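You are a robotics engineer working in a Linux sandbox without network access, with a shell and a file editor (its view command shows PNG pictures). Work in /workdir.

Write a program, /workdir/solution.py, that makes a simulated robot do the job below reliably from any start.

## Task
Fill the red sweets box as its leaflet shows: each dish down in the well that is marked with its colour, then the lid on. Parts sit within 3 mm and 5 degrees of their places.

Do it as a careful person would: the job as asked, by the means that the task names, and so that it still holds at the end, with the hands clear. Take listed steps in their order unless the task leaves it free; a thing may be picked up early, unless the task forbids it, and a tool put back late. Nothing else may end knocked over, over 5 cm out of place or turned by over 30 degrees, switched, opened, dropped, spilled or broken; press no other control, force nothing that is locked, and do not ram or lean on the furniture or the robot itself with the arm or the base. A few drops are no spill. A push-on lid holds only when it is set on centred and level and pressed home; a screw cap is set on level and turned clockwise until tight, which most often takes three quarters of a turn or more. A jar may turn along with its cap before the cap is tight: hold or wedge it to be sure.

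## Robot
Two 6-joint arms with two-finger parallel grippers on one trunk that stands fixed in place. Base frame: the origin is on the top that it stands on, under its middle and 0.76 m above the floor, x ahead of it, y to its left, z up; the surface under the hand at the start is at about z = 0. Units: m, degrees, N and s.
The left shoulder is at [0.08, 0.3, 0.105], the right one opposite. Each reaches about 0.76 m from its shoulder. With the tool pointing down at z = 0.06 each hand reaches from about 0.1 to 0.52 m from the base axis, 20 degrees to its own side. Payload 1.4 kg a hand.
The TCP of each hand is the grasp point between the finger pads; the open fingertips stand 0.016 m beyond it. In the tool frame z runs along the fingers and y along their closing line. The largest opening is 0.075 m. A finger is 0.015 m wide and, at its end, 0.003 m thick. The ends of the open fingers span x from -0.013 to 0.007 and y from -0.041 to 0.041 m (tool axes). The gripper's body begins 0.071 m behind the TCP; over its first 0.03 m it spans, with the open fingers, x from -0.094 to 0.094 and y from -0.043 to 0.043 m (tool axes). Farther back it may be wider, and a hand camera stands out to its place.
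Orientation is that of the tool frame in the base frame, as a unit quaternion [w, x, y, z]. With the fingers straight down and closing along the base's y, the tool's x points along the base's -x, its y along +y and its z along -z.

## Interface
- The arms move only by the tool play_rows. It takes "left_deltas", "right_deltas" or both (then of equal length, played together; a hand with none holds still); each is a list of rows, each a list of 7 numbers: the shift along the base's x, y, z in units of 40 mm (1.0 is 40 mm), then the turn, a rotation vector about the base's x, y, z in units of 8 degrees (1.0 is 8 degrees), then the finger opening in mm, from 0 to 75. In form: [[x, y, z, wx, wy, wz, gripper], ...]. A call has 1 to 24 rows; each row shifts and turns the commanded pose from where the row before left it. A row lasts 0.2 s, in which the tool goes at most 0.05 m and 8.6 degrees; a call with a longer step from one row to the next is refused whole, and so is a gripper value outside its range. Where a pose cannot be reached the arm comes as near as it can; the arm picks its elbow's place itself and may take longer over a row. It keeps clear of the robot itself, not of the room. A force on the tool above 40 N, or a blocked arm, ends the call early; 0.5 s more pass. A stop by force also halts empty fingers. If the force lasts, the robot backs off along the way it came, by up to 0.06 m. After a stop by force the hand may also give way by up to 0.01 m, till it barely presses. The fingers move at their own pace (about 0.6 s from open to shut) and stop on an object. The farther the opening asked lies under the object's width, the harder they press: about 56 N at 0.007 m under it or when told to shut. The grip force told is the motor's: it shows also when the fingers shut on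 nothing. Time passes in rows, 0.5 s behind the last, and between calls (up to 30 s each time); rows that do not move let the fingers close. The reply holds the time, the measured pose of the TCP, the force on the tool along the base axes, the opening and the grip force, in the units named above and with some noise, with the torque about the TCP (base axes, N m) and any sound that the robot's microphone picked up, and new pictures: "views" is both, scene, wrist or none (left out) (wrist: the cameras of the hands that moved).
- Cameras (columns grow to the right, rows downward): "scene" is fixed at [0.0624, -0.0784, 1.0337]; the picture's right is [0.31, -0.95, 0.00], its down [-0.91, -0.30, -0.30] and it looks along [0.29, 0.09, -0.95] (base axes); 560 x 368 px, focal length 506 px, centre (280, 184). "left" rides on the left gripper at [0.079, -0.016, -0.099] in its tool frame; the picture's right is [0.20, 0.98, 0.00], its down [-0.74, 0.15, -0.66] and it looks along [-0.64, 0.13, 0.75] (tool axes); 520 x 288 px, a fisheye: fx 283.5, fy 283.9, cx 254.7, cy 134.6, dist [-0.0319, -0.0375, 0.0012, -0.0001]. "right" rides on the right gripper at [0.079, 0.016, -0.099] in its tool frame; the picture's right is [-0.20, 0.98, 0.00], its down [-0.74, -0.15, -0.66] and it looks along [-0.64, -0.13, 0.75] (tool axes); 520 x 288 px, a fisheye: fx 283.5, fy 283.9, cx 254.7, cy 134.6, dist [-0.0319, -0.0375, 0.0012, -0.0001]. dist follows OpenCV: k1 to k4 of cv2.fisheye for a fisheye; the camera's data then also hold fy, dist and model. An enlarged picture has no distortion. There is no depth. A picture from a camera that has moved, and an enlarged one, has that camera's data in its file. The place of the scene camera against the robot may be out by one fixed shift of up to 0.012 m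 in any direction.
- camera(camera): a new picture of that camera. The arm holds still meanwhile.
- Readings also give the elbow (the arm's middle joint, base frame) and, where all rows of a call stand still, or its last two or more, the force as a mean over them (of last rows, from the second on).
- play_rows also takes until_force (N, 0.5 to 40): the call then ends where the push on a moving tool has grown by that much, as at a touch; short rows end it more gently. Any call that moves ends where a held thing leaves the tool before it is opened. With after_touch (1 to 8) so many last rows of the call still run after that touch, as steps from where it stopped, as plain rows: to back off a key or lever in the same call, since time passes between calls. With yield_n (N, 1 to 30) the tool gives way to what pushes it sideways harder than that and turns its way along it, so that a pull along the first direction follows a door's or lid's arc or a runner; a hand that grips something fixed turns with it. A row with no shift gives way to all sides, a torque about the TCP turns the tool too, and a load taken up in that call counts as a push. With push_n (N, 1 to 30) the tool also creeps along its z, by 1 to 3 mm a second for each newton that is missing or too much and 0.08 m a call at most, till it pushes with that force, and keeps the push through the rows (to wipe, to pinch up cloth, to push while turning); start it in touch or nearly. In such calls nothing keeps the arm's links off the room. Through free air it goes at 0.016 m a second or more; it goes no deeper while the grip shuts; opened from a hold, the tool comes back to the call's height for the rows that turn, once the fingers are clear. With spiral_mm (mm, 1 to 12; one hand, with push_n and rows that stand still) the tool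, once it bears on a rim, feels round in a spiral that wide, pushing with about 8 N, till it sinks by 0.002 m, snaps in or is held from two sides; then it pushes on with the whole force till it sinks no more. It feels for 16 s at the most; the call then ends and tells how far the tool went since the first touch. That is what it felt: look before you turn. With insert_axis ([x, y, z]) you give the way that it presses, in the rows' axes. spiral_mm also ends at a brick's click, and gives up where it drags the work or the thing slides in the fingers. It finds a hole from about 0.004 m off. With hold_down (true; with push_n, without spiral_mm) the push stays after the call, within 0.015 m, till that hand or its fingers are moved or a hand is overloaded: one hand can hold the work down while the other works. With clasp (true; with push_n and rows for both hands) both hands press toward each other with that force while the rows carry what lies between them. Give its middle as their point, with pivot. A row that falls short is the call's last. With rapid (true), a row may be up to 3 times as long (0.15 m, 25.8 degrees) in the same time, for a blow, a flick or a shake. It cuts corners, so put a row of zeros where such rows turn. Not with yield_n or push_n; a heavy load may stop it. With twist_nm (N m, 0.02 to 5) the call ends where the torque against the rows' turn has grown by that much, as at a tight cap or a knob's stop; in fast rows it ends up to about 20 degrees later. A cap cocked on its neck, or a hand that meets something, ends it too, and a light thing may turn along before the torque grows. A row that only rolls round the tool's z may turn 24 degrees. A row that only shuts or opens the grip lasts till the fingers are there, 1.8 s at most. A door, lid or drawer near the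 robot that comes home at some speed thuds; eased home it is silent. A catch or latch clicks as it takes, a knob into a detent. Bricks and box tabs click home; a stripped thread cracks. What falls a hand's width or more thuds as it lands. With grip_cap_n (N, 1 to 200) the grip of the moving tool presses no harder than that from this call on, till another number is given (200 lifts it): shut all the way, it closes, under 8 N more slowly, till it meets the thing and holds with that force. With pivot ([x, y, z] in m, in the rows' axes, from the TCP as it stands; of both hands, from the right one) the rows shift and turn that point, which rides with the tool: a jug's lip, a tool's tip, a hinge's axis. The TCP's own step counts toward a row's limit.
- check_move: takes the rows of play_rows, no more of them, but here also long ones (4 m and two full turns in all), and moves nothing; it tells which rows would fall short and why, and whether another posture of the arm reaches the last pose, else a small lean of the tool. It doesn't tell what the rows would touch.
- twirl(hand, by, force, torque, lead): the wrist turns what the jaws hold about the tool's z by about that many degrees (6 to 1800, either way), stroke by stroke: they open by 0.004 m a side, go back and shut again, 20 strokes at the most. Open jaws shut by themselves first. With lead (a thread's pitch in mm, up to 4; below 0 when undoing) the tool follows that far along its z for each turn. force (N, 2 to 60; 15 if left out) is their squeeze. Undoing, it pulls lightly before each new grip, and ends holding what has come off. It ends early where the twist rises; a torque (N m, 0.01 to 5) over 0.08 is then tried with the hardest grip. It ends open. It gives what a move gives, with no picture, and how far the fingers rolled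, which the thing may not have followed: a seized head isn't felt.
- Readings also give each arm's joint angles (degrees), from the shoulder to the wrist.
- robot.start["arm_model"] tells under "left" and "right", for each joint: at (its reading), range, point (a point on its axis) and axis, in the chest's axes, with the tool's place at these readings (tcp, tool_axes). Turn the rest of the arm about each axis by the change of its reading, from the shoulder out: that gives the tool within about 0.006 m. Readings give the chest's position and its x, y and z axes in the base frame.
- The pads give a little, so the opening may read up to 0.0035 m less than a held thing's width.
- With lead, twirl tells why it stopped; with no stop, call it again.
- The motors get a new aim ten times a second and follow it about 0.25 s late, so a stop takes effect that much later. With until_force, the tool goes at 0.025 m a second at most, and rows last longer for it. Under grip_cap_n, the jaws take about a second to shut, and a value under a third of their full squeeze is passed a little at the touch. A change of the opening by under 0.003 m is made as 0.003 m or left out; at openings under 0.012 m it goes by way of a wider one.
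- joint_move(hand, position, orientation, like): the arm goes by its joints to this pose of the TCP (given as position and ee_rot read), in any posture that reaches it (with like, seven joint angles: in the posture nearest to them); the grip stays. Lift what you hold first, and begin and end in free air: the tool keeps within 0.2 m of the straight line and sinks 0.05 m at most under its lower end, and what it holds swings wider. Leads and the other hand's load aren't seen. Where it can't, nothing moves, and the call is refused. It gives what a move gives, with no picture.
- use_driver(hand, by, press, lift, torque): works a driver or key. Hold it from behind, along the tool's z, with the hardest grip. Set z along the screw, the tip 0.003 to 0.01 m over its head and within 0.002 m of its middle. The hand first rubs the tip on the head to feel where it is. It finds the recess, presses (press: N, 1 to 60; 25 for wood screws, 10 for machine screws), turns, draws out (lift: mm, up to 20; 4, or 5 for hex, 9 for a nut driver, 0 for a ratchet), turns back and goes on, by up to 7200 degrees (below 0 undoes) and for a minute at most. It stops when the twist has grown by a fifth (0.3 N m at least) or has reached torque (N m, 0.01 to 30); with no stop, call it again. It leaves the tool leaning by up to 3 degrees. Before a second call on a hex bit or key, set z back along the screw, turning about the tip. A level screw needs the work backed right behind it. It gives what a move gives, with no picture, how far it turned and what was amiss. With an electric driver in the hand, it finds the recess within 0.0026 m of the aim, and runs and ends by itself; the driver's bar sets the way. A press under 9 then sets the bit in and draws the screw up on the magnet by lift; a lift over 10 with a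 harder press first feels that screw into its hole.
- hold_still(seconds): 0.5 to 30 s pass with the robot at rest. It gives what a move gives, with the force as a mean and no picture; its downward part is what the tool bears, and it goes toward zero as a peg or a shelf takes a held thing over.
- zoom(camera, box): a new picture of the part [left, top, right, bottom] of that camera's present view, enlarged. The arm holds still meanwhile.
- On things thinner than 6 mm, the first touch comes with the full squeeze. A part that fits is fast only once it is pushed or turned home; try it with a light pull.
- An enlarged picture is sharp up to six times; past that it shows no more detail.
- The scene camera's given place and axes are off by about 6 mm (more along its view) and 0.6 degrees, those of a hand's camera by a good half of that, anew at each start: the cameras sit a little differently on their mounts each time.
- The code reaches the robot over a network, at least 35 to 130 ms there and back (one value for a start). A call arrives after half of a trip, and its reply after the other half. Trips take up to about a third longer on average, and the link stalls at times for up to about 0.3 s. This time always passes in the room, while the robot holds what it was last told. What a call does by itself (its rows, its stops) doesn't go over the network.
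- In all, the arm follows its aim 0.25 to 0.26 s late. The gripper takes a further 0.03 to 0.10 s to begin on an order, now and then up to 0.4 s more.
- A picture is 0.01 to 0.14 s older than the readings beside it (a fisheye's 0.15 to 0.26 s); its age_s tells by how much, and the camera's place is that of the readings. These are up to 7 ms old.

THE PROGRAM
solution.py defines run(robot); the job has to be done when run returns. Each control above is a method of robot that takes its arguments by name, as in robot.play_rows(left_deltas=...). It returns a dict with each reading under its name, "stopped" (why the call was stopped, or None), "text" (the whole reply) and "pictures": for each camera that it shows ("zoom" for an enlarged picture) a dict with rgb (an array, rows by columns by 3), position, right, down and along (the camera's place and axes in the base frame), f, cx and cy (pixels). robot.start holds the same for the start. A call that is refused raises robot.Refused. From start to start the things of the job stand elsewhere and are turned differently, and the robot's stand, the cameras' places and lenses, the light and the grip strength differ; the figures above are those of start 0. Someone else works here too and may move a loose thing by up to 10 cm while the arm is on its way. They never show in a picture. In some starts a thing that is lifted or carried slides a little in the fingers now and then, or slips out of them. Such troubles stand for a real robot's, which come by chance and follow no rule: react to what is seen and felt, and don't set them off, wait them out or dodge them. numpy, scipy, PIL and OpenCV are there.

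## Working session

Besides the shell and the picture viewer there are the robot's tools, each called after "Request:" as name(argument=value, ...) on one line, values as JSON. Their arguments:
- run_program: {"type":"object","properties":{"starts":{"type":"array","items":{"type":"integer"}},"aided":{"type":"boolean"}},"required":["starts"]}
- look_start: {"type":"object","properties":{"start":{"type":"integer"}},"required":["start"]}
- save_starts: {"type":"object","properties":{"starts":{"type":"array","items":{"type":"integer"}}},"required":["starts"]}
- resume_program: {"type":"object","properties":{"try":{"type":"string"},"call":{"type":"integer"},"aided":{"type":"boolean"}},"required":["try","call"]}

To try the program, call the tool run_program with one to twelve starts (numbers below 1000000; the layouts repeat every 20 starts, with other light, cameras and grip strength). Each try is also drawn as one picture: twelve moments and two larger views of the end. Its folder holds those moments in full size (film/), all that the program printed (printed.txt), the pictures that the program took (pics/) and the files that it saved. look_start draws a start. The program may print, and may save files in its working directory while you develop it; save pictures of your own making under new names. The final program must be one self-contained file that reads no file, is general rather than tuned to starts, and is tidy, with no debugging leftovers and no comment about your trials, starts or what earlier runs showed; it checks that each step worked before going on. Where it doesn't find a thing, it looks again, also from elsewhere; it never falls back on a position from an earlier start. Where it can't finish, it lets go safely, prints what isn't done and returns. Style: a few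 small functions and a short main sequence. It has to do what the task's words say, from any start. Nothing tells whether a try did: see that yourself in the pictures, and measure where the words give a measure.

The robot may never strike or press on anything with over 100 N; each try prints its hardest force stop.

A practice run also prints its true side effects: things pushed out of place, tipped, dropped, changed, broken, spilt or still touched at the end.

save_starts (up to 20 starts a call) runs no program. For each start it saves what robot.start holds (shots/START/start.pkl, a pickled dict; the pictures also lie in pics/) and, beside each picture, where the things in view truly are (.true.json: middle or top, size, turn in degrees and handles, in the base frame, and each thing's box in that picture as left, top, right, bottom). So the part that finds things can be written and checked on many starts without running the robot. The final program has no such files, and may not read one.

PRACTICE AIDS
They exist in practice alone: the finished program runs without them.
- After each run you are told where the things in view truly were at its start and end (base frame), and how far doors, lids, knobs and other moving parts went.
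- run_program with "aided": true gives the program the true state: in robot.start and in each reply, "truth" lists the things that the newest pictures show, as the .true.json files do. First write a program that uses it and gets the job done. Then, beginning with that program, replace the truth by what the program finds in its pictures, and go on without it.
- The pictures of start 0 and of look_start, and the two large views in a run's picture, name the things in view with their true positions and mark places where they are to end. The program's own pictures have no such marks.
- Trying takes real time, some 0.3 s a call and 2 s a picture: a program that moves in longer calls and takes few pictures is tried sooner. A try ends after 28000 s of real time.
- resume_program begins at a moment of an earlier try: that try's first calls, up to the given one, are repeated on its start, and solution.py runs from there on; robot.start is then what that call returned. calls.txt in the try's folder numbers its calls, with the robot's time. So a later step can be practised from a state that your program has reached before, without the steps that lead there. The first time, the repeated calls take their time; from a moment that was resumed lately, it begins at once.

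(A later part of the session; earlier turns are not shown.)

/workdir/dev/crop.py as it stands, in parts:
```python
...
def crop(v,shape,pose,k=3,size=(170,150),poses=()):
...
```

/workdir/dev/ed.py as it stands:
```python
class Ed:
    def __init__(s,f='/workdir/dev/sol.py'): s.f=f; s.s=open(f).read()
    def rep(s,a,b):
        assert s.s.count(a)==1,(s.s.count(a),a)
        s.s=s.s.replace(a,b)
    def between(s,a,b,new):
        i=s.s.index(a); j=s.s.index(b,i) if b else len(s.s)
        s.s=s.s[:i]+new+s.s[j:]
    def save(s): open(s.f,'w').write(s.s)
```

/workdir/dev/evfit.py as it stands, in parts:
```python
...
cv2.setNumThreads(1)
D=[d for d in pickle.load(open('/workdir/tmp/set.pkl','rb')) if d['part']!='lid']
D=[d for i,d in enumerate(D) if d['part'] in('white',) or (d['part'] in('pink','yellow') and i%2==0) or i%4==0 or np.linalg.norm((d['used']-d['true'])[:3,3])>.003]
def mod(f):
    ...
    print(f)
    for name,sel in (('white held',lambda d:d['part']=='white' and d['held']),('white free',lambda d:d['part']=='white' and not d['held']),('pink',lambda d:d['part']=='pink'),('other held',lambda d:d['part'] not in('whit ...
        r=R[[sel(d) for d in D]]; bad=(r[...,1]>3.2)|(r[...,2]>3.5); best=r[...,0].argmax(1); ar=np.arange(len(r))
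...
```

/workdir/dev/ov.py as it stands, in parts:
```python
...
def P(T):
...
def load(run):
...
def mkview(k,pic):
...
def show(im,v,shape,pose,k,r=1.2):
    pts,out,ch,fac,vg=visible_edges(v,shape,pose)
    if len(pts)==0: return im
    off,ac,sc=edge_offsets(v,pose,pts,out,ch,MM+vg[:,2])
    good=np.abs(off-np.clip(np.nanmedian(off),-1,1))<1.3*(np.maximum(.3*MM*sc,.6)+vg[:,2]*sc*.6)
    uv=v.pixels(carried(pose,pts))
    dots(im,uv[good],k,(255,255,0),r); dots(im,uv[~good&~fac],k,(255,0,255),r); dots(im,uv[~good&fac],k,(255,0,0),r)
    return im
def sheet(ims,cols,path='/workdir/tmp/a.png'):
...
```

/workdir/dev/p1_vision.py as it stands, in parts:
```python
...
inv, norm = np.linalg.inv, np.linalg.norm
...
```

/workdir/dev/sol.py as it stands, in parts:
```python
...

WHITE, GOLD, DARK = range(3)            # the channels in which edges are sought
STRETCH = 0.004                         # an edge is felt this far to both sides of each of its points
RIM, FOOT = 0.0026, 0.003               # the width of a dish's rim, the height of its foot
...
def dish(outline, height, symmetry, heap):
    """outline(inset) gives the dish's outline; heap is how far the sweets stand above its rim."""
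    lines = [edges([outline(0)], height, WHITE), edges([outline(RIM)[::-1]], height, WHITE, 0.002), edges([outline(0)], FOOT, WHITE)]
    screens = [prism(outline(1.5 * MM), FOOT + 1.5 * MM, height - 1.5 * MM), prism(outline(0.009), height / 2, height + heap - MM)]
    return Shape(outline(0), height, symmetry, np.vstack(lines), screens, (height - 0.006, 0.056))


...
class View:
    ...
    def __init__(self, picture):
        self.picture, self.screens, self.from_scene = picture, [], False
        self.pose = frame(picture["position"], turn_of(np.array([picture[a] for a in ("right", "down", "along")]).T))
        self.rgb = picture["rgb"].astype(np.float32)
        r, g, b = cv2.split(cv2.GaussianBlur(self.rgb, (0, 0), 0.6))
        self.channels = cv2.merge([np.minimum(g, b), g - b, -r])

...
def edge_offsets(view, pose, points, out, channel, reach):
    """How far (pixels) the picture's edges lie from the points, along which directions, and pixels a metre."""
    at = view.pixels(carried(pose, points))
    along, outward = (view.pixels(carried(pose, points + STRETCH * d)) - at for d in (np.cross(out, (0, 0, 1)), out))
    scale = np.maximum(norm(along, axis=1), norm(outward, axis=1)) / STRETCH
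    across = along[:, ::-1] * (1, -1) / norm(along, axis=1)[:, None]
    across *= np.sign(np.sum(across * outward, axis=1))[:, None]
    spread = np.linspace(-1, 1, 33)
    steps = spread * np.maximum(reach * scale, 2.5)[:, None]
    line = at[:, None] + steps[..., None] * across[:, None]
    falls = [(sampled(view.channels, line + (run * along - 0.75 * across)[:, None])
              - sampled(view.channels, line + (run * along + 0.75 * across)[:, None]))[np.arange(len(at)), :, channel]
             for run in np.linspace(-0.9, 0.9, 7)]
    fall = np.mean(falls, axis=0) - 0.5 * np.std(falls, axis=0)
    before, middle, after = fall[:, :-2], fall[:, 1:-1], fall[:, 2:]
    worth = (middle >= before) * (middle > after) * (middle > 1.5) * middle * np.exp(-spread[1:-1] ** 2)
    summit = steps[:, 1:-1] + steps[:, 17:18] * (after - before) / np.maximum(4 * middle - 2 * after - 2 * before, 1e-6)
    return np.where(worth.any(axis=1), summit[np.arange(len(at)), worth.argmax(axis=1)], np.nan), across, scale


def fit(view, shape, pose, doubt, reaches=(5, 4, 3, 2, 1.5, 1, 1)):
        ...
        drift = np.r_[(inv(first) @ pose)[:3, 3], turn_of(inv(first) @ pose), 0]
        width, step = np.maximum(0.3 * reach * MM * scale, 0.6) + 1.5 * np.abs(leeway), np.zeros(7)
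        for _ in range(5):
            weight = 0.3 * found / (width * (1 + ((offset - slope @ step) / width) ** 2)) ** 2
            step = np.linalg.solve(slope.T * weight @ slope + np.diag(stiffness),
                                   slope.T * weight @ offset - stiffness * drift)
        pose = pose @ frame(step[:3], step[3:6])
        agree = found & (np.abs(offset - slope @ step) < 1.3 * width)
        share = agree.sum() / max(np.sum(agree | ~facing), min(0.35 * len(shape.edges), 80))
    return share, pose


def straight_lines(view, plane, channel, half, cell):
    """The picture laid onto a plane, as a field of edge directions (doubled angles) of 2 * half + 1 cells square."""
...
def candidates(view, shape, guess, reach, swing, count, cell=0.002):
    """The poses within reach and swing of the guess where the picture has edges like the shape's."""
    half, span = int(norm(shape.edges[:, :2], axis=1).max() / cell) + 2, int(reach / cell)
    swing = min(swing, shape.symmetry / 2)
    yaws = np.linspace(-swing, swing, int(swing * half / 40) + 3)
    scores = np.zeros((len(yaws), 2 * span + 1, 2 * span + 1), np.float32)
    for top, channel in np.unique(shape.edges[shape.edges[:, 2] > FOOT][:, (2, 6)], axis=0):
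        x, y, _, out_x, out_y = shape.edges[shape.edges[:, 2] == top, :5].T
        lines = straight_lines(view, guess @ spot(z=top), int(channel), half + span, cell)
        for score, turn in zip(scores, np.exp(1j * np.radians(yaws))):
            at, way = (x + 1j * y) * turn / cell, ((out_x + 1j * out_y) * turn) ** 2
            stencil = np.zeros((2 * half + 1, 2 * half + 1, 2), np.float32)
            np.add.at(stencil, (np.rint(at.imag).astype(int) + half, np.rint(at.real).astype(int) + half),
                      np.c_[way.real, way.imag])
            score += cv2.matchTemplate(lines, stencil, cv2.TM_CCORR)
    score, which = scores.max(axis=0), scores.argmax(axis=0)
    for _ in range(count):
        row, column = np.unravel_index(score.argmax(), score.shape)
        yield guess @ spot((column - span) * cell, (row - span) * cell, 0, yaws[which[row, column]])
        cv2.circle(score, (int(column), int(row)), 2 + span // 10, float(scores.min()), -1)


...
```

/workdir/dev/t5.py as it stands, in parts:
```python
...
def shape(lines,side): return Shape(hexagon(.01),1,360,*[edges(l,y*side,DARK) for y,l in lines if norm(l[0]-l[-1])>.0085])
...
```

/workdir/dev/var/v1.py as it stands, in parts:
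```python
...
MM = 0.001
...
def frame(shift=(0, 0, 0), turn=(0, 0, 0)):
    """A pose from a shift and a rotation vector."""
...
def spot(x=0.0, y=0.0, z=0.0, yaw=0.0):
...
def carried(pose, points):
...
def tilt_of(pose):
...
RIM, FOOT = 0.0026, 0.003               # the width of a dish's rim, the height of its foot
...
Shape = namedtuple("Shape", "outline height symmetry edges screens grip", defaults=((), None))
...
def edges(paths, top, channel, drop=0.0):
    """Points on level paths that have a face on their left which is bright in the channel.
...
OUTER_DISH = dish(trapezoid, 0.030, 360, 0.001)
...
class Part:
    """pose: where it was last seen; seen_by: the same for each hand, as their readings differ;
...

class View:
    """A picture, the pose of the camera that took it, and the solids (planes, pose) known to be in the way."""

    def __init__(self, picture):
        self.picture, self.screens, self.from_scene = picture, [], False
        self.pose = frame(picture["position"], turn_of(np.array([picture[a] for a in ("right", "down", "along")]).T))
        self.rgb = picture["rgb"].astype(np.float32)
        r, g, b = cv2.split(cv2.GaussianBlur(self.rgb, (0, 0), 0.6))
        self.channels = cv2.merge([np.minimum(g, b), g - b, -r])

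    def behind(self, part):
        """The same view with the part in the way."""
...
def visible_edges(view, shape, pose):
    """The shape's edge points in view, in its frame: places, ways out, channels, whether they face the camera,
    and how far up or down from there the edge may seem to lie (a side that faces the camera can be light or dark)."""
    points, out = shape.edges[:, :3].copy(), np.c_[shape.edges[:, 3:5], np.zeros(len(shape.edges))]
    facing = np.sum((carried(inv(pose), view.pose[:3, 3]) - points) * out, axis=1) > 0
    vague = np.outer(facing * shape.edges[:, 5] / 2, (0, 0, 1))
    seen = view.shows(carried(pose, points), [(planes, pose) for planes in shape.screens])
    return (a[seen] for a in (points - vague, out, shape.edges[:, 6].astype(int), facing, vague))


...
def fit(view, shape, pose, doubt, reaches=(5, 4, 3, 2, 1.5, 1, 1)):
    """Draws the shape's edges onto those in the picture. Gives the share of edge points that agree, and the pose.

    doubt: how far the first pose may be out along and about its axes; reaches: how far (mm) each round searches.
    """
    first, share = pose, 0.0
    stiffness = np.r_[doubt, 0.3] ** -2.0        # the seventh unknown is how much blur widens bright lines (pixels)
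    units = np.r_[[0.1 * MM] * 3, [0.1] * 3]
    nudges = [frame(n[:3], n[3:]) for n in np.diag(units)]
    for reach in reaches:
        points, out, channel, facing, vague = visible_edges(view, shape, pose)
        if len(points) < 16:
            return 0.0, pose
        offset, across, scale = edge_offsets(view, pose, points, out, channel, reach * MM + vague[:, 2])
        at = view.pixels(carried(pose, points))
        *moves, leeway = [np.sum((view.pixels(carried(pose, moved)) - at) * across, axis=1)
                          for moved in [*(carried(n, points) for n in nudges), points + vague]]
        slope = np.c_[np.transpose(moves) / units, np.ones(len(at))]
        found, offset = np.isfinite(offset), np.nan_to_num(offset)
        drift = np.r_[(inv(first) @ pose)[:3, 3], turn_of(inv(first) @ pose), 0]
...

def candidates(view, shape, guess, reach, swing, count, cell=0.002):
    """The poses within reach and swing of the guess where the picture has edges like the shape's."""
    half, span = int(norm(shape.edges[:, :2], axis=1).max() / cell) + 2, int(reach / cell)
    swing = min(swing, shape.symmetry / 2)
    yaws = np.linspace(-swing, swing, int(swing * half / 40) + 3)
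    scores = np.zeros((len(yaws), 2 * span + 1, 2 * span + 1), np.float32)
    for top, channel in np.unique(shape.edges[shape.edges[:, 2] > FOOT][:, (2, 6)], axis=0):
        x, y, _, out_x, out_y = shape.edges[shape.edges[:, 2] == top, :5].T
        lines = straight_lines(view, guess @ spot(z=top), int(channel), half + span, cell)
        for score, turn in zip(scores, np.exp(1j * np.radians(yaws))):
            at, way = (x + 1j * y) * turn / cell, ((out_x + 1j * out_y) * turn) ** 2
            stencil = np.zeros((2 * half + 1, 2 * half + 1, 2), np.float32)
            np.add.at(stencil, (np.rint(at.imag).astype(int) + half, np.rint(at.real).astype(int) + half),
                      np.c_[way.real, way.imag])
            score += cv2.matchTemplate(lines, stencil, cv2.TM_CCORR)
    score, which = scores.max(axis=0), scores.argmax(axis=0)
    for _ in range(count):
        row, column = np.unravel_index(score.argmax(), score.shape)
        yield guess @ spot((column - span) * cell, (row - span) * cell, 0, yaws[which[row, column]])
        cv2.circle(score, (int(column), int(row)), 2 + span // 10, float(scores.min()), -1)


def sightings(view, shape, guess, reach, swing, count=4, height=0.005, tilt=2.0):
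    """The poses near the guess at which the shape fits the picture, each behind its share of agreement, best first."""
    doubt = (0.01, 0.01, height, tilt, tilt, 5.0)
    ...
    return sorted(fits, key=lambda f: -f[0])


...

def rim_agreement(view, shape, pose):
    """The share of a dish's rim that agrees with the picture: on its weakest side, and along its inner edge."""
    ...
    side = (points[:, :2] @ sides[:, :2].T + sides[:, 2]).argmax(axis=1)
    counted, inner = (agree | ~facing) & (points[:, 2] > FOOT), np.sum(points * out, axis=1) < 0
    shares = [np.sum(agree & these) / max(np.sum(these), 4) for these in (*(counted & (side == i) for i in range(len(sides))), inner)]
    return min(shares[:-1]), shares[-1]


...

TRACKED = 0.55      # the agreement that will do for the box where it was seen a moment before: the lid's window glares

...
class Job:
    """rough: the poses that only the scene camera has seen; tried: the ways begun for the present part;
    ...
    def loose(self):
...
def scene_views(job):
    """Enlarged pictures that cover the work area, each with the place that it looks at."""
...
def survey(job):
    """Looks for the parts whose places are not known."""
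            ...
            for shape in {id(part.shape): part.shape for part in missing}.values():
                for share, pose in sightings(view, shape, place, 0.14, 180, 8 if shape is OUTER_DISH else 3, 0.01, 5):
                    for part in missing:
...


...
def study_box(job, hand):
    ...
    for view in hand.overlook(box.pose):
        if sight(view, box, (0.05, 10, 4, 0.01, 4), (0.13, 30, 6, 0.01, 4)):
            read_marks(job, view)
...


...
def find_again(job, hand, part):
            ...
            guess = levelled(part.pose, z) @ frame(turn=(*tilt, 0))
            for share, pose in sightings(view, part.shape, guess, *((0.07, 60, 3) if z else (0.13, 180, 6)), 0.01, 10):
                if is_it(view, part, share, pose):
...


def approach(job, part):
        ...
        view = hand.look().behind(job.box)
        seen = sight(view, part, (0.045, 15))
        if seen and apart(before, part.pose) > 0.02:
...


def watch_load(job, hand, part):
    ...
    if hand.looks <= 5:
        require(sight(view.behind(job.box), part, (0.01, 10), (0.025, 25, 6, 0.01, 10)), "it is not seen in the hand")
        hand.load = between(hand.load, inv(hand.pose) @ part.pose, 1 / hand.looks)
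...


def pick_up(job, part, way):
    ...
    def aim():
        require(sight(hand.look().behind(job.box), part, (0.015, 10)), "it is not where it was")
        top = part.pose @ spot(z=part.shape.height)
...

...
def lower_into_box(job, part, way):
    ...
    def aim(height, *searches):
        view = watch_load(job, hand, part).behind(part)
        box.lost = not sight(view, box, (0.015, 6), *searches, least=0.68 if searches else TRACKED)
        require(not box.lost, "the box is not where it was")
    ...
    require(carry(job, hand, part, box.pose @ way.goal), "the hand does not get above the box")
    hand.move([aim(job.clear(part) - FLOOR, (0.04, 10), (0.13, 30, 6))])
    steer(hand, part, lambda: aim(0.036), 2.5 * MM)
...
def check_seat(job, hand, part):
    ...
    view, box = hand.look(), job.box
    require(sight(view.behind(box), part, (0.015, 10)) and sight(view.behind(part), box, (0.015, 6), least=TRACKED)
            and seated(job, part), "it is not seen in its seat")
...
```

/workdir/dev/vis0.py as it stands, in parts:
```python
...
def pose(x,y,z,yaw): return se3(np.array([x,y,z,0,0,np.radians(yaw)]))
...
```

```bash
cd /workdir/dev; cat > evbox.py <<'EOF'
import sys,glob,pickle,numpy as np
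from evfit import mod
from multiprocessing import Pool
A,B=mod('sol_v6.py'),mod(sys.argv[1])
def work(run):
    rec=pickle.load(open(run+'/rec.pkl','rb')); out=[]; part=None
    for i,(name,a,pic) in enumerate(rec):
        if name=='sight' and a['shape'] and a['name']!='box': part=a['name']
        if name=='sight' and a['shape'] and a['name']=='box' and a['ok'] and (i%3==0 or part=='lid'):
            v=A.View(pic); v.pose=a['vpose']; v.screens=a['screens']; sh=A.Shape(*a['shape'])
            out.append((part=='lid',*(m.fit(v,sh,a['pose'],(.005,.005,.005,3,3,3),(1.5,1,1))[0] for m in (A,B))))
    return out
if __name__=='__main__':
    with Pool(2) as p: R=np.array(sum(p.map(work,sorted(glob.glob('/workdir/runs/02[123]_*'))),[]))
    for l in (0,1): r=R[R[:,0]==l]; print(l,len(r),np.percentile(r[:,1:],[0,1,5,50],axis=0).round(2).T.tolist())
EOF
OMP_NUM_THREADS=1 python3 evbox.py var/v1.py; ls; ls /workdir/shots | wc -l
```

```text
0 588 [[0.71, 0.82, 0.86, 0.96], [0.62, 0.78, 0.83, 0.94]]
1 240 [[0.72, 0.75, 0.77, 0.9], [0.69, 0.72, 0.75, 0.86]]
ba.py
ba2.py
ba_raw.pkl
ba_zoom.pkl
base.py
build.sh
calib.pkl
crop.py
dbg.py
drops.py
ed.py
ev.py
evbox.py
evfit.py
feats.pkl
geo1.pkl
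geo1.py
kin.py
mkset.py
ov.py
p1_vision.py
probe.py
shim.py
slide.py
slide2.py
sol.py
sol_v1.py
sol_v2.py
sol_v3.py
sol_v4.py
sol_v5.py
sol_v6.py
stress.py
sum.sh
t1.py
t10.py
t11.py
t12.py
t13.py
t14.py
t15.py
t16.py
t17.py
t18.py
t19.py
t2.py
t20.py
t21.py
t22.py
t23.py
t24.py
t25.py
t26.py
t27.py
t28.py
t29.py
t3.py
t4.py
t5.py
t6.py
t7.py
t8.py
t9.py
tmp
tplan.py
var
vis0.py
20
```

```bash
cd /workdir/dev; cat > evsurvey.py <<'EOF'
import sys,glob,pickle,numpy as np,cv2
from evfit import mod
from multiprocessing import Pool
class Stop(Exception): pass
def work(a):
    f,run=a; m=mod(f)
    rec=[x for x in pickle.load(open(run+'/rec.pkl','rb')) if x[0]!='sight']
    i=[n for n,_,_ in rec].index('zoom')-1
    it=iter(rec[i:])
    class R:
        start=rec[0][2]
        def camera(s,**k): return next(it)[2]
        def zoom(s,**k): return next(it)[2]
    job=m.Job(R()); shares={}
    m.lookouts=lambda job:[m.scene_views(job)]
    is0=m.is_it
    def is_it(v,p,s,pose):
        ok=is0(v,p,s,pose)
        if ok: shares[p.name]=max(s,shares.get(p.name,0))
        return ok
    m.is_it=is_it
    m.survey(job)
    return [(shares.get(p.name,0),*p.pose[:2,3]) for p in job.loose()]
if __name__=='__main__':
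    runs=sorted(glob.glob('/workdir/runs/015_*')+glob.glob('/workdir/runs/02[12]_*')); res=[]
    for f in sys.argv[1:]:
        with Pool(2) as p: R=np.array(p.map(work,[(f,r) for r in runs]))
        res.append(R); s=R[...,0]
        print(f,'missed',(s==0).sum(0),'min',np.where(s>0,s,9).min(0).round(2),'p10',np.nanpercentile(np.where(s>0,s,np.nan),10,axis=0).round(2))
        print([ (runs[i][-8:],j) for i,j in zip(*np.nonzero(np.linalg.norm(R[...,1:]-res[0][...,1:],axis=-1)>.004))])
EOF
time OMP_NUM_THREADS=1 python3 evsurvey.py sol_v6.py var/v1.py
```

```text
sol_v6.py missed [2 1 1 1 0 1 1 3 4] min [0.98 0.99 0.94 1.   0.98 0.99 0.97 1.   0.96] p10 [1.   1.   0.97 1.   0.99 1.   0.99 1.   1.  ]
[]
var/v1.py missed [2 1 1 1 0 1 1 3 4] min [0.97 0.99 0.92 1.   0.98 0.99 0.94 1.   0.96] p10 [0.99 1.   0.96 1.   0.99 1.   0.99 1.   1.  ]
[]
real	5m46.040s
user	11m12.529s
sys	0m3.385s
```

```bash
cd /workdir/dev; cat > evsight.py <<'EOF'
import sys,pickle,numpy as np,cv2,time
from evfit import mod,D
from multiprocessing import Pool
m=mod('var/v1.py')
def levels(v,S,g,zs,reach,swing,count,height=.005,tilt=2.):
    return [f for z in zs for f in m.sightings(v,S,g@m.spot(z=z),reach,swing,count,height,tilt)]
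plain=lambda v,S,g:[m.fit(v,S,g,(.005,.005,.005,3,3,3))]
def old(v,S,g):
    f=plain(v,S,g)
    return f if f[0][0]>=.85 else f+m.sightings(v,S,g,.01,10)
M={'old':old,
 'lev4x2':lambda v,S,g:plain(v,S,g)+levels(v,S,g,(.004,0,-.005,-.01),.012,10,2),
 'lev6x1':lambda v,S,g:plain(v,S,g)+levels(v,S,g,(.004,0,-.004,-.008,-.012,-.016),.01,10,1,.003),
 'lev6x2':lambda v,S,g:plain(v,S,g)+levels(v,S,g,(.004,0,-.004,-.008,-.012,-.016),.01,10,2,.003),
 'sunk':lambda v,S,g:[m.fit(v,S,m.spot(z=z)@g,(.005,.005,.003,2,2,3)) for z in (.004,0,-.004,-.008,-.012,-.016)],
}
def work(idx):
    R=[]
    for i in idx:
        d=D[i]; rng=np.random.default_rng(i)
        v=m.View(d['pic']); v.pose=d['vpose']; v.screens=d['screens']; S=m.MIDDLE_DISH if d['part']=='pink' else m.OUTER_DISH
        top=lambda p:m.carried(p,np.array([0,0,.015])); r=[]
        for up in (0,rng.uniform(.004,.013)):
            g=m.spot(z=up)@d['true']@m.frame(rng.normal(size=3)*.002,rng.normal(size=3)*(1,1,2))
            for k,f in M.items():
                s,p=max(f(v,S,g),key=lambda f:f[0]); r.append((s,np.linalg.norm(top(p)-top(d['true']))*1e3,abs(m.tilt_of(m.inv(d['true'])@p)-d['tilt'])))
        R.append(r)
    return R
if __name__=='__main__':
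    n=len(D)
    with Pool(2) as p: R=np.array(sum(p.map(work,[range(n//2),range(n//2,n)]),[]))
    bad=(R[...,1]>3.2)|(R[...,2]>3.5); print(list(M))
    for name,sel in (('white held',lambda d:d['part']=='white' and d['held']),('white free',lambda d:d['part']=='white' and not d['held']),('pink',lambda d:d['part']=='pink'),('other held',lambda d:d['part'] not in('white','pink') and d['held']),('other free',lambda d:d['part'] not in('white','pink') and not d['held'])):
        s=[sel(d) for d in D]; print(name,sum(s),bad[s].sum(0).reshape(2,-1).tolist())
    k=list(M).index('lev6x2')
    for i in np.nonzero(bad[:,k]|bad[:,k+len(M)])[0]: print(D[i]['run'],D[i]['n'],D[i]['part'],D[i]['held'],R[i,k].round(2),R[i,k+len(M)].round(2))
EOF
time OMP_NUM_THREADS=1 python3 evsight.py
```

```text
['old', 'lev4x2', 'lev6x1', 'lev6x2', 'sunk']
white held 69 [[4, 4, 4, 4, 4], [24, 6, 5, 5, 4]]
white free 28 [[2, 0, 0, 0, 0], [6, 1, 1, 1, 1]]
pink 35 [[3, 5, 4, 4, 3], [18, 4, 3, 3, 6]]
other held 85 [[3, 3, 4, 4, 7], [17, 7, 6, 6, 7]]
other free 43 [[0, 0, 0, 0, 0], [7, 0, 0, 0, 0]]
013_start15 171 green True [0.87 3.31 1.1 ] [0.87 4.46 1.85]
013_start15 264 pink True [0.87 3.64 0.82] [0.87 3.8  0.83]
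013_start3 87 white True [0.75 1.21 0.55] [ 0.77 17.11  0.63]
014_start17 123 orange True [1.   1.66 1.43] [ 0.9  11.6  10.79]
014_start17 187 green True [0.9  7.66 7.06] [0.89 9.5  9.47]
014_start19 70 white True [ 0.63  3.54 35.49] [ 0.67 19.28 34.48]
014_start19 291 pink True [0.8  3.3  0.25] [0.82 3.2  0.28]
023_start100 61 white True [0.72 5.37 1.02] [0.73 5.46 0.22]
023_start100 73 white False [1.   2.92 0.18] [1.   3.23 0.52]
023_start120 116 white True [0.75 3.21 0.08] [0.74 3.32 0.21]
023_start120 169 orange True [0.91 3.39 0.36] [0.91 3.4  0.52]
023_start120 324 brown True [0.81 1.2  0.49] [0.82 5.37 0.74]
023_start120 365 pink True [0.87 9.27 0.24] [0.85 8.79 0.  ]
023_start140 107 white True [0.82 3.3  1.13] [0.82 3.15 1.05]
023_start144 238 yellow True [0.88 5.28 0.8 ] [0.89 5.52 0.76]
023_start144 306 pink True [0.78 4.26 0.54] [0.76 4.68 0.7 ]
023_start156 136 white True [0.75 0.98 0.6 ] [0.75 9.23 1.57]
real	4m1.188s
user	7m47.346s
sys	0m0.492s
```

```bash
cd /workdir/dev; cat > look_set.py <<'EOF'
import sys,pickle,numpy as np,cv2
import crop,ov
from evfit import mod
m=mod(sys.argv[1]); D=pickle.load(open('/workdir/tmp/set.pkl','rb')); ims=[]
for s in sys.argv[2:]:
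    run,n=s.split(':'); d=[d for d in D if d['run']==run and d['n']==int(n)][0]
    v=ov.View(d['pic']); v.pose=d['vpose']; v.screens=d['screens']; S=ov.MIDDLE_DISH if d['part']=='pink' else ov.OUTER_DISH
    fs=[f for z in (.004,0,-.004,-.008,-.012) for f in m.sightings(v,S,d['true']@m.spot(z=z),.01,10,2,.003)]
    sh,p=max(fs,key=lambda f:f[0]); st=m.fit(v,S,d['true'],(.001,)*3+(1,1,1),(1.5,1,1))[0]
    im=crop.crop(v,S,p,3,(176,170)).copy()
    cv2.putText(im,f"{s} {sh:.2f} true {st:.2f}",(5,20),0,.6,(0,255,255),2); print(s,ov.P(ov.inv(d['true'])@p),d['tilt']); ims.append(im)
ov.sheet(ims,3)
EOF
python3 look_set.py var/v1.py 023_start100:61 023_start120:365 023_start144:238 023_start144:306 014_start17:187 013_start3:87
```

```text
023_start100:61 (-1.7,3.5,-4.4 yaw -1.0 tilt 0.8,1.3) 1
023_start120:365 (1.0,9.3,-0.6 yaw 0.6 tilt 0.5,0.8) 1
023_start144:238 (-0.5,1.0,5.1 yaw -0.2 tilt -0.4,0.8) 2
023_start144:306 (-1.3,-0.2,3.9 yaw 0.8 tilt 0.4,-1.4) 1
014_start17:187 (-9.1,-5.2,-3.0 yaw 1.7 tilt -1.6,-0.3) 12
013_start3:87 (-1.0,0.3,0.6 yaw 0.6 tilt -1.3,0.1) 2
```

View /workdir/tmp/a.png

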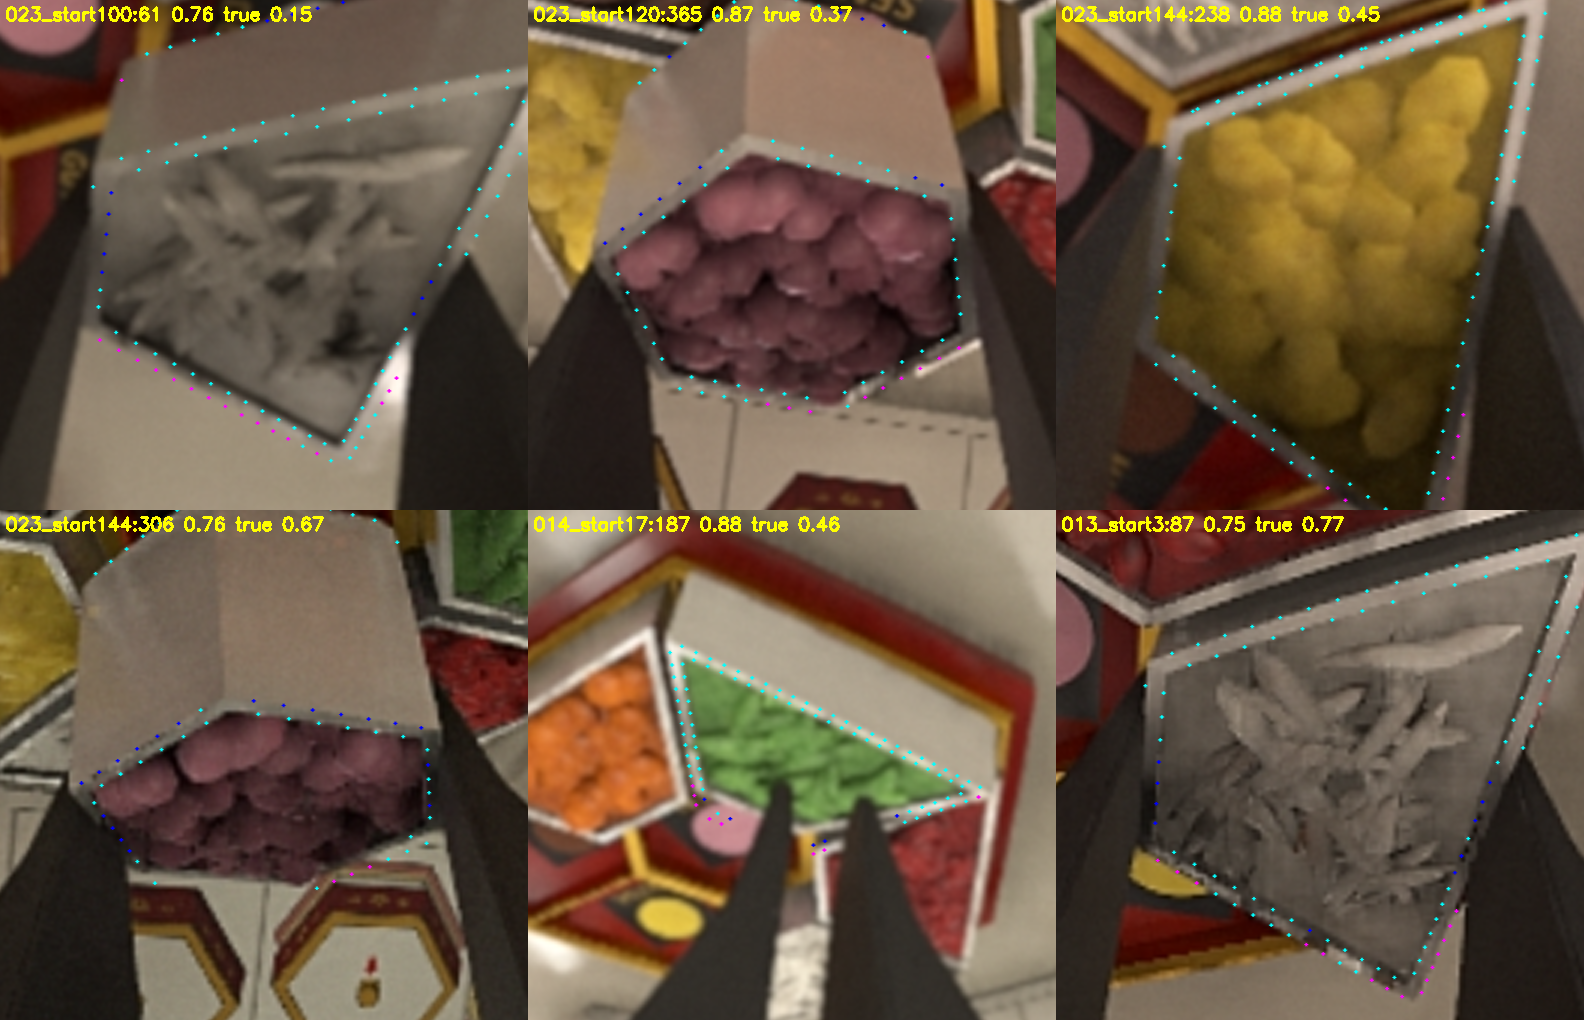

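```bash
cd /workdir/dev; python3 - <<'EOF'
from ed import *
e=Ed()
e.rep('''    """The shape's edge points in view, in its frame: places, ways out, channels, whether they face the camera,
    and how far up or down from there the edge may seem to lie (a side that faces the camera can be light or dark)."""''',
'''    """The shape's edge points in view, in its frame: places, ways out, channels, whether they are sure to show,
    and how far up or down from there the edge may seem to lie (a side that faces the camera can be light or dark)."""''')
e.rep("shape.edges[:, 6].astype(int), facing, vague))","shape.edges[:, 6].astype(int), ~facing | vague.any(axis=1), vague))")
e.rep('''        points, out, channel, facing, vague = visible_edges(view, shape, pose)
        if len''','''        points, out, channel, sure, vague = visible_edges(view, shape, pose)
        if len''')
e.rep("np.sum(agree | ~facing), min(","np.sum(agree | sure), min(")
e.rep('''    points, out, channel, facing, vague = visible_edges(view, shape, pose)
    offset, _''','''    points, out, channel, sure, vague = visible_edges(view, shape, pose)
    offset, _''')
e.rep("counted, inner = (agree | ~facing) & (points[:, 2] > FOOT)","counted, inner = (agree | sure & ~vague.any(axis=1)) & (points[:, 2] > FOOT)")
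e.between("def sightings(","def rim_agreement",'''def sightings(view, shape, guess, search):
    """The poses near the guess at which the shape fits the picture, each behind its share of agreement, best first."""
    doubt = (0.01, 0.01, search.height, search.tilt, search.tilt, 5.0)
    fits = [fit(view, shape, pose, doubt) for z in search.levels for pose in candidates(view, shape, guess @ spot(z=z), search)]
    return sorted(fits, key=lambda f: -f[0])


def sight(view, part, *searches, least=0.65):
    """Looks for the part where it should be, then by one search after another. Notes where it is, if it is seen."""
    best, enough = fit(view, part.shape, part.pose, (0.005, 0.005, 0.005, 3, 3, 3)), 0.93
    for search in searches:
        if best[0] < enough:
            found, enough = sightings(view, part.shape, part.pose, search)[0], least
            best = found if found[0] > best[0] + 0.02 else best
    if best[0] > least:
        part.pose = best[1]
    return best[0] > least


''')
e.rep('''def candidates(view, shape, guess, reach, swing, count, cell=0.002):
    """The poses within reach and swing of the guess where the picture has edges like the shape's."""
    half, span = int(norm(shape.edges[:, :2], axis=1).max() / cell) + 2, int(reach / cell)
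    swing = min(swing, shape.symmetry / 2)''','''def candidates(view, shape, guess, search, cell=0.002):
    """The poses in the guess's plane where the picture has edges like the shape's."""
    half, span = int(norm(shape.edges[:, :2], axis=1).max() / cell) + 2, int(search.reach / cell)
    swing = min(search.swing, shape.symmetry / 2)''')
e.rep("    for _ in range(count):\n        row, column","    for _ in range(search.count):\n        row, column")
e.rep('''class View:
''','''# How far off a guess a thing is sought, along the table and in its turn; how many candidates are tried on each of
# the levels above the guess; and how far their height and tilt may be out.
Search = namedtuple("Search", "reach swing count height tilt levels", defaults=(4, 0.005, 2, (0,)))
CLOSE_BY = Search(0.015, 6)
SLID = Search(0.012, 10, 2, 0.003, levels=(0.004, 0, -0.004, -0.008, -0.012))
MOVED = Search(0.13, 180, 6, 0.01, 5)


class View:
''')
e.rep("sightings(view, shape, place, 0.14, 180, 8 if shape is OUTER_DISH else 3, 0.01, 5):","sightings(view, shape, place, MOVED._replace(reach=0.14, count=8 if shape is OUTER_DISH else 3)):")
e.rep("sight(view, box, (0.05, 10, 4, 0.01, 4), (0.13, 30, 6, 0.01, 4))","sight(view, box, Search(0.05, 10, 4, 0.01, 4), MOVED)")
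e.rep("sightings(view, part.shape, guess, *((0.07, 60, 3) if z else (0.13, 180, 6)), 0.01, 10):","sightings(view, part.shape, guess, Search(0.07, 60, 3, 0.01, 10) if z else MOVED._replace(tilt=10)):")
e.rep("sight(view, part, (0.045, 15))","sight(view, part, Search(0.045, 15))")
e.rep("part, (0.01, 10), (0.025, 25, 6, 0.01, 10)), \"it is not seen in the hand\")","part, SLID, Search(0.025, 25, 6, 0.01, 10), least=0.6), \"it is not seen in the hand\")")
e.rep("part, (0.015, 10)), \"it is not where it was\")","part, SLID), \"it is not where it was\")")
e.rep("sight(view, box, (0.015, 6), *searches, least=0.68 if searches else TRACKED)","sight(view, box, CLOSE_BY, *searches, least=0.65 if searches else TRACKED)")
e.rep("(0.04, 10), (0.13, 30, 6))])","Search(0.04, 10), MOVED)])")
e.rep("sight(view.behind(box), part, (0.015, 10)) and sight(view.behind(part), box, (0.015, 6), least=TRACKED)","sight(view.behind(box), part, SLID) and sight(view.behind(part), box, CLOSE_BY, least=TRACKED)")
e.rep("TRACKED = 0.55 ","TRACKED = 0.52 ")
e.save()
EOF
sed -i 's/pts,out,ch,fac,vg=visible_edges(v,shape,pose)/pts,out,ch,fac,vg=visible_edges(v,shape,pose); fac=~fac/' ov.py
cat > resight.py <<'EOF'
from ov import *
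import crop
ims=[]
for s in sys.argv[1:]:
    run,n=s.split(':')
    for name,a,pic in load(run):
        if name=='sight' and a['n']==int(n) and a['shape'] and a['name']!='box':
            v=mkview(a,pic); p=Part(a['name'],Shape(*a['shape'])); p.pose=a['before']
            ok=sight(v,p,SLID,least=.6); sh=fit(v,p.shape,p.pose,(MM,)*3+(1,1,1),(1,1))[0]
            print(s,ok,'before',P(a['before']),'old',P(a['pose']),'new',P(p.pose),round(sh,2))
            im=crop.crop(v,p.shape,p.pose,3,(176,190)).copy(); cv2.putText(im,s,(5,20),0,.6,(0,255,255),2); ims.append(im); break
sheet(ims,3)
EOF
python3 resight.py 023_start140:90 023_start156:152 023_start156:158 023_start120:267 023_start118:166 022_start143:82 022_start156:184 023_start156:134 023_start156:136 021_start120:237 021_start120:108 015_start105:176
```

```text
023_start140:90 True before (417.9,-24.0,15.3 yaw -1.4 tilt -0.0,-1.3) old (418.9,-19.3,19.6 yaw -1.9 tilt -1.9,0.2) new (419.1,-25.5,19.5 yaw -1.3 tilt -0.2,-0.6) 1.0
023_start156:152 True before (418.2,11.7,19.1 yaw 3.0 tilt 0.6,-2.1) old (416.9,8.0,24.8 yaw 3.2 tilt 1.0,-1.3) new (419.6,11.1,15.4 yaw 3.0 tilt 0.1,-1.4) 1.0
023_start156:158 True before (416.9,8.0,24.8 yaw 3.2 tilt 1.0,-1.3) old (415.3,3.5,19.1 yaw 1.0 tilt 3.6,-1.0) new (417.1,-1.9,13.2 yaw -0.1 tilt 0.5,-0.3) 1.0
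023_start120:267 True before (409.3,324.2,70.4 yaw 8.6 tilt -0.1,-0.1) old (410.8,320.8,71.4 yaw 8.9 tilt -3.8,-3.9) new (408.1,322.8,71.3 yaw 8.9 tilt 0.2,1.1) 0.82
023_start118:166 True before (524.3,348.4,66.7 yaw -15.5 tilt -0.0,0.2) old (525.3,344.8,66.8 yaw -16.4 tilt -2.7,-3.3) new (525.3,344.8,66.8 yaw -16.4 tilt -2.7,-3.3) 0.84
022_start143:82 True before (309.7,67.4,52.6 yaw 84.2 tilt -0.2,0.9) old (310.8,69.6,47.0 yaw 84.5 tilt 1.1,0.8) new (309.8,67.4,52.7 yaw 84.1 tilt -0.3,1.0) 0.78
022_start156:184 True before (294.4,-1.0,72.1 yaw -179.3 tilt -0.6,-0.1) old (295.8,4.2,72.2 yaw -179.1 tilt -1.0,-0.3) new (295.0,0.6,59.9 yaw -179.4 tilt -3.8,0.7) 0.93
023_start156:134 True before (161.7,50.2,66.2 yaw 14.1 tilt -0.1,0.1) old (164.8,53.0,61.0 yaw 13.6 tilt -0.1,-0.8) new (163.0,50.8,66.6 yaw 14.3 tilt 1.8,-0.7) 0.75
023_start156:136 True before (417.8,-4.3,70.5 yaw 0.3 tilt 0.1,-0.5) old (417.9,-4.6,70.6 yaw 0.2 tilt -0.1,-0.7) new (419.1,-2.8,66.3 yaw 0.3 tilt -0.9,0.1) 0.73
021_start120:237 True before (407.9,323.2,69.0 yaw 8.6 tilt -0.1,-0.1) old (410.4,321.3,71.0 yaw 8.8 tilt -4.0,-3.9) new (407.6,323.5,71.1 yaw 8.7 tilt 0.3,0.9) 0.82
021_start120:108 True before (418.5,-23.6,71.9 yaw -1.3 tilt 0.0,-0.5) old (421.2,-25.2,66.8 yaw -0.4 tilt 1.8,-1.0) new (418.7,-23.9,71.4 yaw -1.3 tilt -0.0,-0.5) 0.78
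015_start105:176 True before (458.8,339.5,66.5 yaw -14.0 tilt -0.1,0.3) old (459.1,337.6,67.1 yaw -13.8 tilt -2.4,-2.9) new (459.1,337.6,67.1 yaw -13.8 tilt -2.4,-2.9) 0.82
```

```bash
cd /workdir/dev; python3 - <<'EOF'
from ed import *
def variant(name,*reps):
    e=Ed('/workdir/dev/sol.py')
    for a,b in reps: e.rep(a,b)
    e.f=f'/workdir/dev/var/{name}.py'; e.save()
either=("    fall = np.mean(falls, axis=0) - 0.5 * np.std(falls, axis=0)\n",
"""    fall = np.mean(falls, axis=0)
    either = (channel == WHITE) & (np.sum(points[:, :2] * out[:, :2], axis=1) > 0) & (steps[:, -1] < 0.0021 * scale)
    fall = np.where(either[:, None], np.maximum(fall, -0.5 * fall), fall) - 0.5 * np.std(falls, axis=0)
""")
variant('v4',either)
col=("cv2.merge([np.minimum(g, b), g - b, -r])","cv2.merge([1.5 * np.minimum(g, b) - 0.5 * np.maximum(r, g), g - b, -r])")
variant('v5',col)
variant('v6',col,either)
EOF
OMP_NUM_THREADS=1 python3 evfit.py var/v4.py var/v5.py var/v6.py
cat > resight2.py <<'EOF'
from ov import *
from evfit import mod
for f in sys.argv[1:]:
  m=mod(f); print(f)
  for s in '023_start120:267 023_start118:166 015_start105:176 015_start105:135 021_start120:244 021_start120:293 023_start156:134 023_start156:136'.split():
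    run,n=s.split(':')
    for name,a,pic in load(run):
        if name=='sight' and a['n']==int(n) and a['shape'] and a['name']!='box':
            v=m.View(pic); v.pose=a['vpose']; v.screens=a['screens']; p=m.Part(a['name'],m.Shape(*a['shape'])); p.pose=a['before']
            ok=m.sight(v,p,m.SLID,least=.6); sh=m.fit(v,p.shape,p.pose,(MM,)*3+(1,1,1),(1,1))[0]
            print(' ',s,ok,P(p.pose),round(sh,2)); break
EOF
python3 resight2.py sol.py var/v4.py var/v5.py var/v6.py
```

```text
var/v4.py
  white held  n  69 bad: from truth  4 from afar 45.8% best  4 | good share p2 0.74 p50 0.86 bad share p50 0.64 p95 0.85 | gap p10 0.04 | err 1.28 tilt 0.47
  white free  n  28 bad: from truth  0 from afar 31.2% best  0 | good share p2 0.93 p50 1.00 bad share p50 0.76 p95 0.89 | gap p10 0.11 | err 1.70 tilt 0.50
  pink        n  35 bad: from truth  2 from afar 37.1% best  3 | good share p2 0.66 p50 0.90 bad share p50 0.63 p95 0.90 | gap p10 0.02 | err 1.35 tilt 0.56
  other held  n  85 bad: from truth  3 from afar 27.8% best  2 | good share p2 0.84 p50 0.95 bad share p50 0.70 p95 0.96 | gap p10 0.08 | err 1.24 tilt 0.56
  other free  n  43 bad: from truth  0 from afar 20.1% best  0 | good share p2 0.93 p50 1.00 bad share p50 0.74 p95 0.89 | gap p10 0.11 | err 1.10 tilt 0.79
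var/v5.py
  white held  n  69 bad: from truth  3 from afar 44.6% best  3 | good share p2 0.70 p50 0.85 bad share p50 0.61 p95 0.77 | gap p10 0.05 | err 1.33 tilt 0.51
  white free  n  28 bad: from truth  0 from afar 30.8% best  0 | good share p2 0.98 p50 1.00 bad share p50 0.76 p95 0.94 | gap p10 0.09 | err 1.74 tilt 0.45
  pink        n  35 bad: from truth  3 from afar 35.7% best  3 | good share p2 0.65 p50 0.88 bad share p50 0.59 p95 0.87 | gap p10 0.02 | err 1.27 tilt 0.53
  other held  n  85 bad: from truth  3 from afar 24.6% best  5 | good share p2 0.81 p50 0.91 bad share p50 0.68 p95 0.92 | gap p10 0.08 | err 1.27 tilt 0.59
  other free  n  43 bad: from truth  0 from afar 16.0% best  0 | good share p2 0.93 p50 1.00 bad share p50 0.69 p95 0.89 | gap p10 0.11 | err 1.02 tilt 0.72
var/v6.py
  white held  n  69 bad: from truth  4 from afar 45.5% best  4 | good share p2 0.77 p50 0.88 bad share p50 0.64 p95 0.83 | gap p10 0.04 | err 1.33 tilt 0.48
  white free  n  28 bad: from truth  0 from afar 30.4% best  0 | good share p2 0.97 p50 1.00 bad share p50 0.78 p95 0.92 | gap p10 0.10 | err 1.72 tilt 0.48
  pink        n  35 bad: from truth  2 from afar 36.1% best  3 | good share p2 0.68 p50 0.91 bad share p50 0.63 p95 0.91 | gap p10 0.03 | err 1.27 tilt 0.54
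  other held  n  85 bad: from truth  3 from afar 24.0% best  2 | good share p2 0.84 p50 0.95 bad share p50 0.70 p95 0.95 | gap p10 0.08 | err 1.25 tilt 0.58
  other free  n  43 bad: from truth  0 from afar 16.0% best  0 | good share p2 0.93 p50 1.00 bad share p50 0.72 p95 0.89 | gap p10 0.11 | err 1.02 tilt 0.73
sol.py
  023_start120:267 True (408.1,322.8,71.3 yaw 8.9 tilt 0.2,1.1) 0.82
  023_start118:166 True (525.3,344.8,66.8 yaw -16.4 tilt -2.7,-3.3) 0.84
  015_start105:176 True (459.1,337.6,67.1 yaw -13.8 tilt -2.4,-2.9) 0.82
  015_start105:135 True (205.5,345.5,70.4 yaw 91.7 tilt -3.2,-3.9) 0.81
  021_start120:244 True (376.8,-70.8,45.2 yaw -61.3 tilt 4.1,6.1) 0.93
  021_start120:293 True (377.0,-47.4,66.7 yaw -64.8 tilt -2.0,3.1) 0.85
  023_start156:134 True (163.0,50.8,66.6 yaw 14.3 tilt 1.8,-0.7) 0.75
  023_start156:136 True (419.1,-2.8,66.3 yaw 0.3 tilt -0.9,0.1) 0.73
var/v4.py
  023_start120:267 True (408.1,322.9,71.1 yaw 8.8 tilt 0.3,1.0) 0.96
  023_start118:166 True (524.5,347.3,66.6 yaw -15.7 tilt 0.8,0.1) 0.98
  015_start105:176 True (457.8,339.4,67.0 yaw -13.7 tilt -0.1,0.7) 0.99
  015_start105:135 True (203.3,343.5,70.3 yaw 91.9 tilt 0.6,0.4) 0.95
  021_start120:244 True (376.8,-70.8,45.2 yaw -61.3 tilt 4.1,6.1) 0.98
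  021_start120:293 True (377.0,-47.4,66.6 yaw -64.7 tilt -2.0,3.1) 0.87
  023_start156:134 True (163.4,51.5,64.8 yaw 14.2 tilt 1.2,-0.5) 0.79
  023_start156:136 True (416.0,-5.9,75.0 yaw 0.7 tilt 1.4,-0.5) 0.77
var/v5.py
  023_start120:267 True (408.1,322.9,71.2 yaw 8.9 tilt 0.2,1.1) 0.82
  023_start118:166 True (525.3,344.8,66.6 yaw -16.5 tilt -2.6,-3.4) 0.86
  015_start105:176 True (459.1,337.6,67.0 yaw -13.8 tilt -2.4,-3.0) 0.82
  015_start105:135 True (203.2,343.7,69.8 yaw 91.9 tilt 0.8,0.0) 0.83
  021_start120:244 True (376.8,-70.8,45.1 yaw -61.3 tilt 4.1,6.1) 0.93
  021_start120:293 True (377.1,-47.4,66.6 yaw -64.7 tilt -2.0,3.1) 0.87
  023_start156:134 True (162.6,50.7,67.0 yaw 14.5 tilt 2.2,-0.4) 0.81
  023_start156:136 True (415.6,-6.1,75.6 yaw 0.9 tilt 1.6,-0.4) 0.73
var/v6.py
  023_start120:267 True (408.2,322.9,71.1 yaw 8.8 tilt 0.2,1.0) 0.94
  023_start118:166 True (524.5,347.3,66.6 yaw -15.6 tilt 0.8,0.1) 0.98
  015_start105:176 True (457.8,339.4,67.1 yaw -13.7 tilt 0.0,0.9) 0.99
  015_start105:135 True (203.3,343.6,70.0 yaw 91.9 tilt 0.7,0.2) 0.94
  021_start120:244 True (376.8,-70.8,45.1 yaw -61.3 tilt 4.1,6.1) 0.98
  021_start120:293 True (377.1,-47.5,66.6 yaw -64.7 tilt -2.0,3.0) 0.87
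  023_start156:134 True (162.6,50.7,67.0 yaw 14.5 tilt 2.2,-0.4) 0.83
  023_start156:136 True (415.9,-5.9,75.0 yaw 0.8 tilt 1.4,-0.4) 0.81
```

```bash
cd /workdir/dev; python3 - <<'EOF'
from ed import *
e=Ed()
e.rep("WHITE, GOLD, DARK = range(3)            # the channels in which edges are sought","WHITE, OUTLINE, GOLD, DARK = range(4)   # the channels in which edges are sought; OUTLINE is a white that may be in shade")
e.rep("lines = [edges([outline(0)], height, WHITE), edges([outline(RIM)[::-1]], height, WHITE, 0.002), edges([outline(0)], FOOT, WHITE)]",
"lines = [edges([outline(RIM)[::-1]], height, WHITE, 0.002), *(edges([outline(0)], z, OUTLINE) for z in (height, FOOT))]")
e.rep("        self.channels = cv2.merge([np.minimum(g, b), g - b, -r])","        white = 1.5 * np.minimum(g, b) - 0.5 * np.maximum(r, g)\n        self.channels = cv2.merge([white, white, g - b, -r])")
e.rep("    fall = np.mean(falls, axis=0) - 0.5 * np.std(falls, axis=0)\n",
"""    either_way = (channel == OUTLINE) & (steps[:, -1] < 0.8 * RIM * scale)      # where it can't be the rim's other edge
    fall = np.mean(falls, axis=0)
    fall = np.where(either_way[:, None] & (fall < 0), -0.5 * fall, fall) - 0.5 * np.std(falls, axis=0)
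""")
e.rep('''    for top, channel in np.unique(shape.edges[shape.edges[:, 2] > FOOT][:, (2, 6)], axis=0):
        x, y, _, out_x, out_y = shape.edges[shape.edges[:, 2] == top, :5].T
        lines = straight_lines(view, guess @ spot(z=top), int(channel), half + span, cell)''','''    for top in np.unique(shape.edges[shape.edges[:, 2] > FOOT, 2]):
        x, y, _, out_x, out_y, _, channel = shape.edges[shape.edges[:, 2] == top].T
        lines = straight_lines(view, guess @ spot(z=top), int(channel[0]), half + span, cell)''')
e.save()
EOF
OMP_NUM_THREADS=1 python3 evfit.py sol.py; time OMP_NUM_THREADS=1 python3 evsurvey.py sol.py
```

```text
sol.py
  white held  n  69 bad: from truth  4 from afar 45.5% best  4 | good share p2 0.77 p50 0.88 bad share p50 0.64 p95 0.83 | gap p10 0.04 | err 1.33 tilt 0.48
  white free  n  28 bad: from truth  0 from afar 30.4% best  0 | good share p2 0.97 p50 1.00 bad share p50 0.78 p95 0.92 | gap p10 0.10 | err 1.72 tilt 0.48
  pink        n  35 bad: from truth  2 from afar 36.1% best  3 | good share p2 0.68 p50 0.91 bad share p50 0.63 p95 0.91 | gap p10 0.03 | err 1.27 tilt 0.54
  other held  n  85 bad: from truth  3 from afar 24.0% best  2 | good share p2 0.84 p50 0.95 bad share p50 0.70 p95 0.95 | gap p10 0.08 | err 1.25 tilt 0.58
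  other free  n  43 bad: from truth  0 from afar 16.0% best  0 | good share p2 0.93 p50 1.00 bad share p50 0.72 p95 0.89 | gap p10 0.11 | err 1.02 tilt 0.73
sol.py missed [2 1 1 1 0 1 1 3 4] min [0.97 0.99 0.92 1.   0.98 0.99 0.93 0.99 0.96] p10 [0.99 1.   0.97 1.   0.99 1.   0.99 1.   1.  ]
[]
real	2m40.840s
user	5m13.993s
sys	0m2.091s
```

```bash
cd /workdir; grep -H "INJECTED" runs/01[6-9]_*/log.txt | sed -E 's/runs.([^/]*).log.txt: *\[[0-9]* [0-9]*s\] INJECTED DROP/\1/' | sed -E 's/ tilt [^)]*\)/)/' | cut -c1-150; cat runs/023_start118/printed.txt | tail -3; python3 - <<'EOF'
import pickle
rec=pickle.load(open('/workdir/runs/023_start118/rec.pkl','rb'))
for n,a,r in rec[::-1]:
    if n!='sight':
        t=[t for t in r.get('truth') or [] if t['name']=='ginger dish']
        if t: print(t); break
EOF
```

```text
yellow: it or the box is not to be found
Not in place: yellow, brown, pink, lid.
calls 362 cpu 73
[{'name': 'ginger dish', 'centre': [0.471, 0.125, 0.015], 'size': [0.101, 0.056, 0.03], 'yaw': -121.0, 'tilt': 180, 'foot_top_z': [0.0, 0.03]}]grep: runs/01[6-9]_*/log.txt: No such file or directory
```

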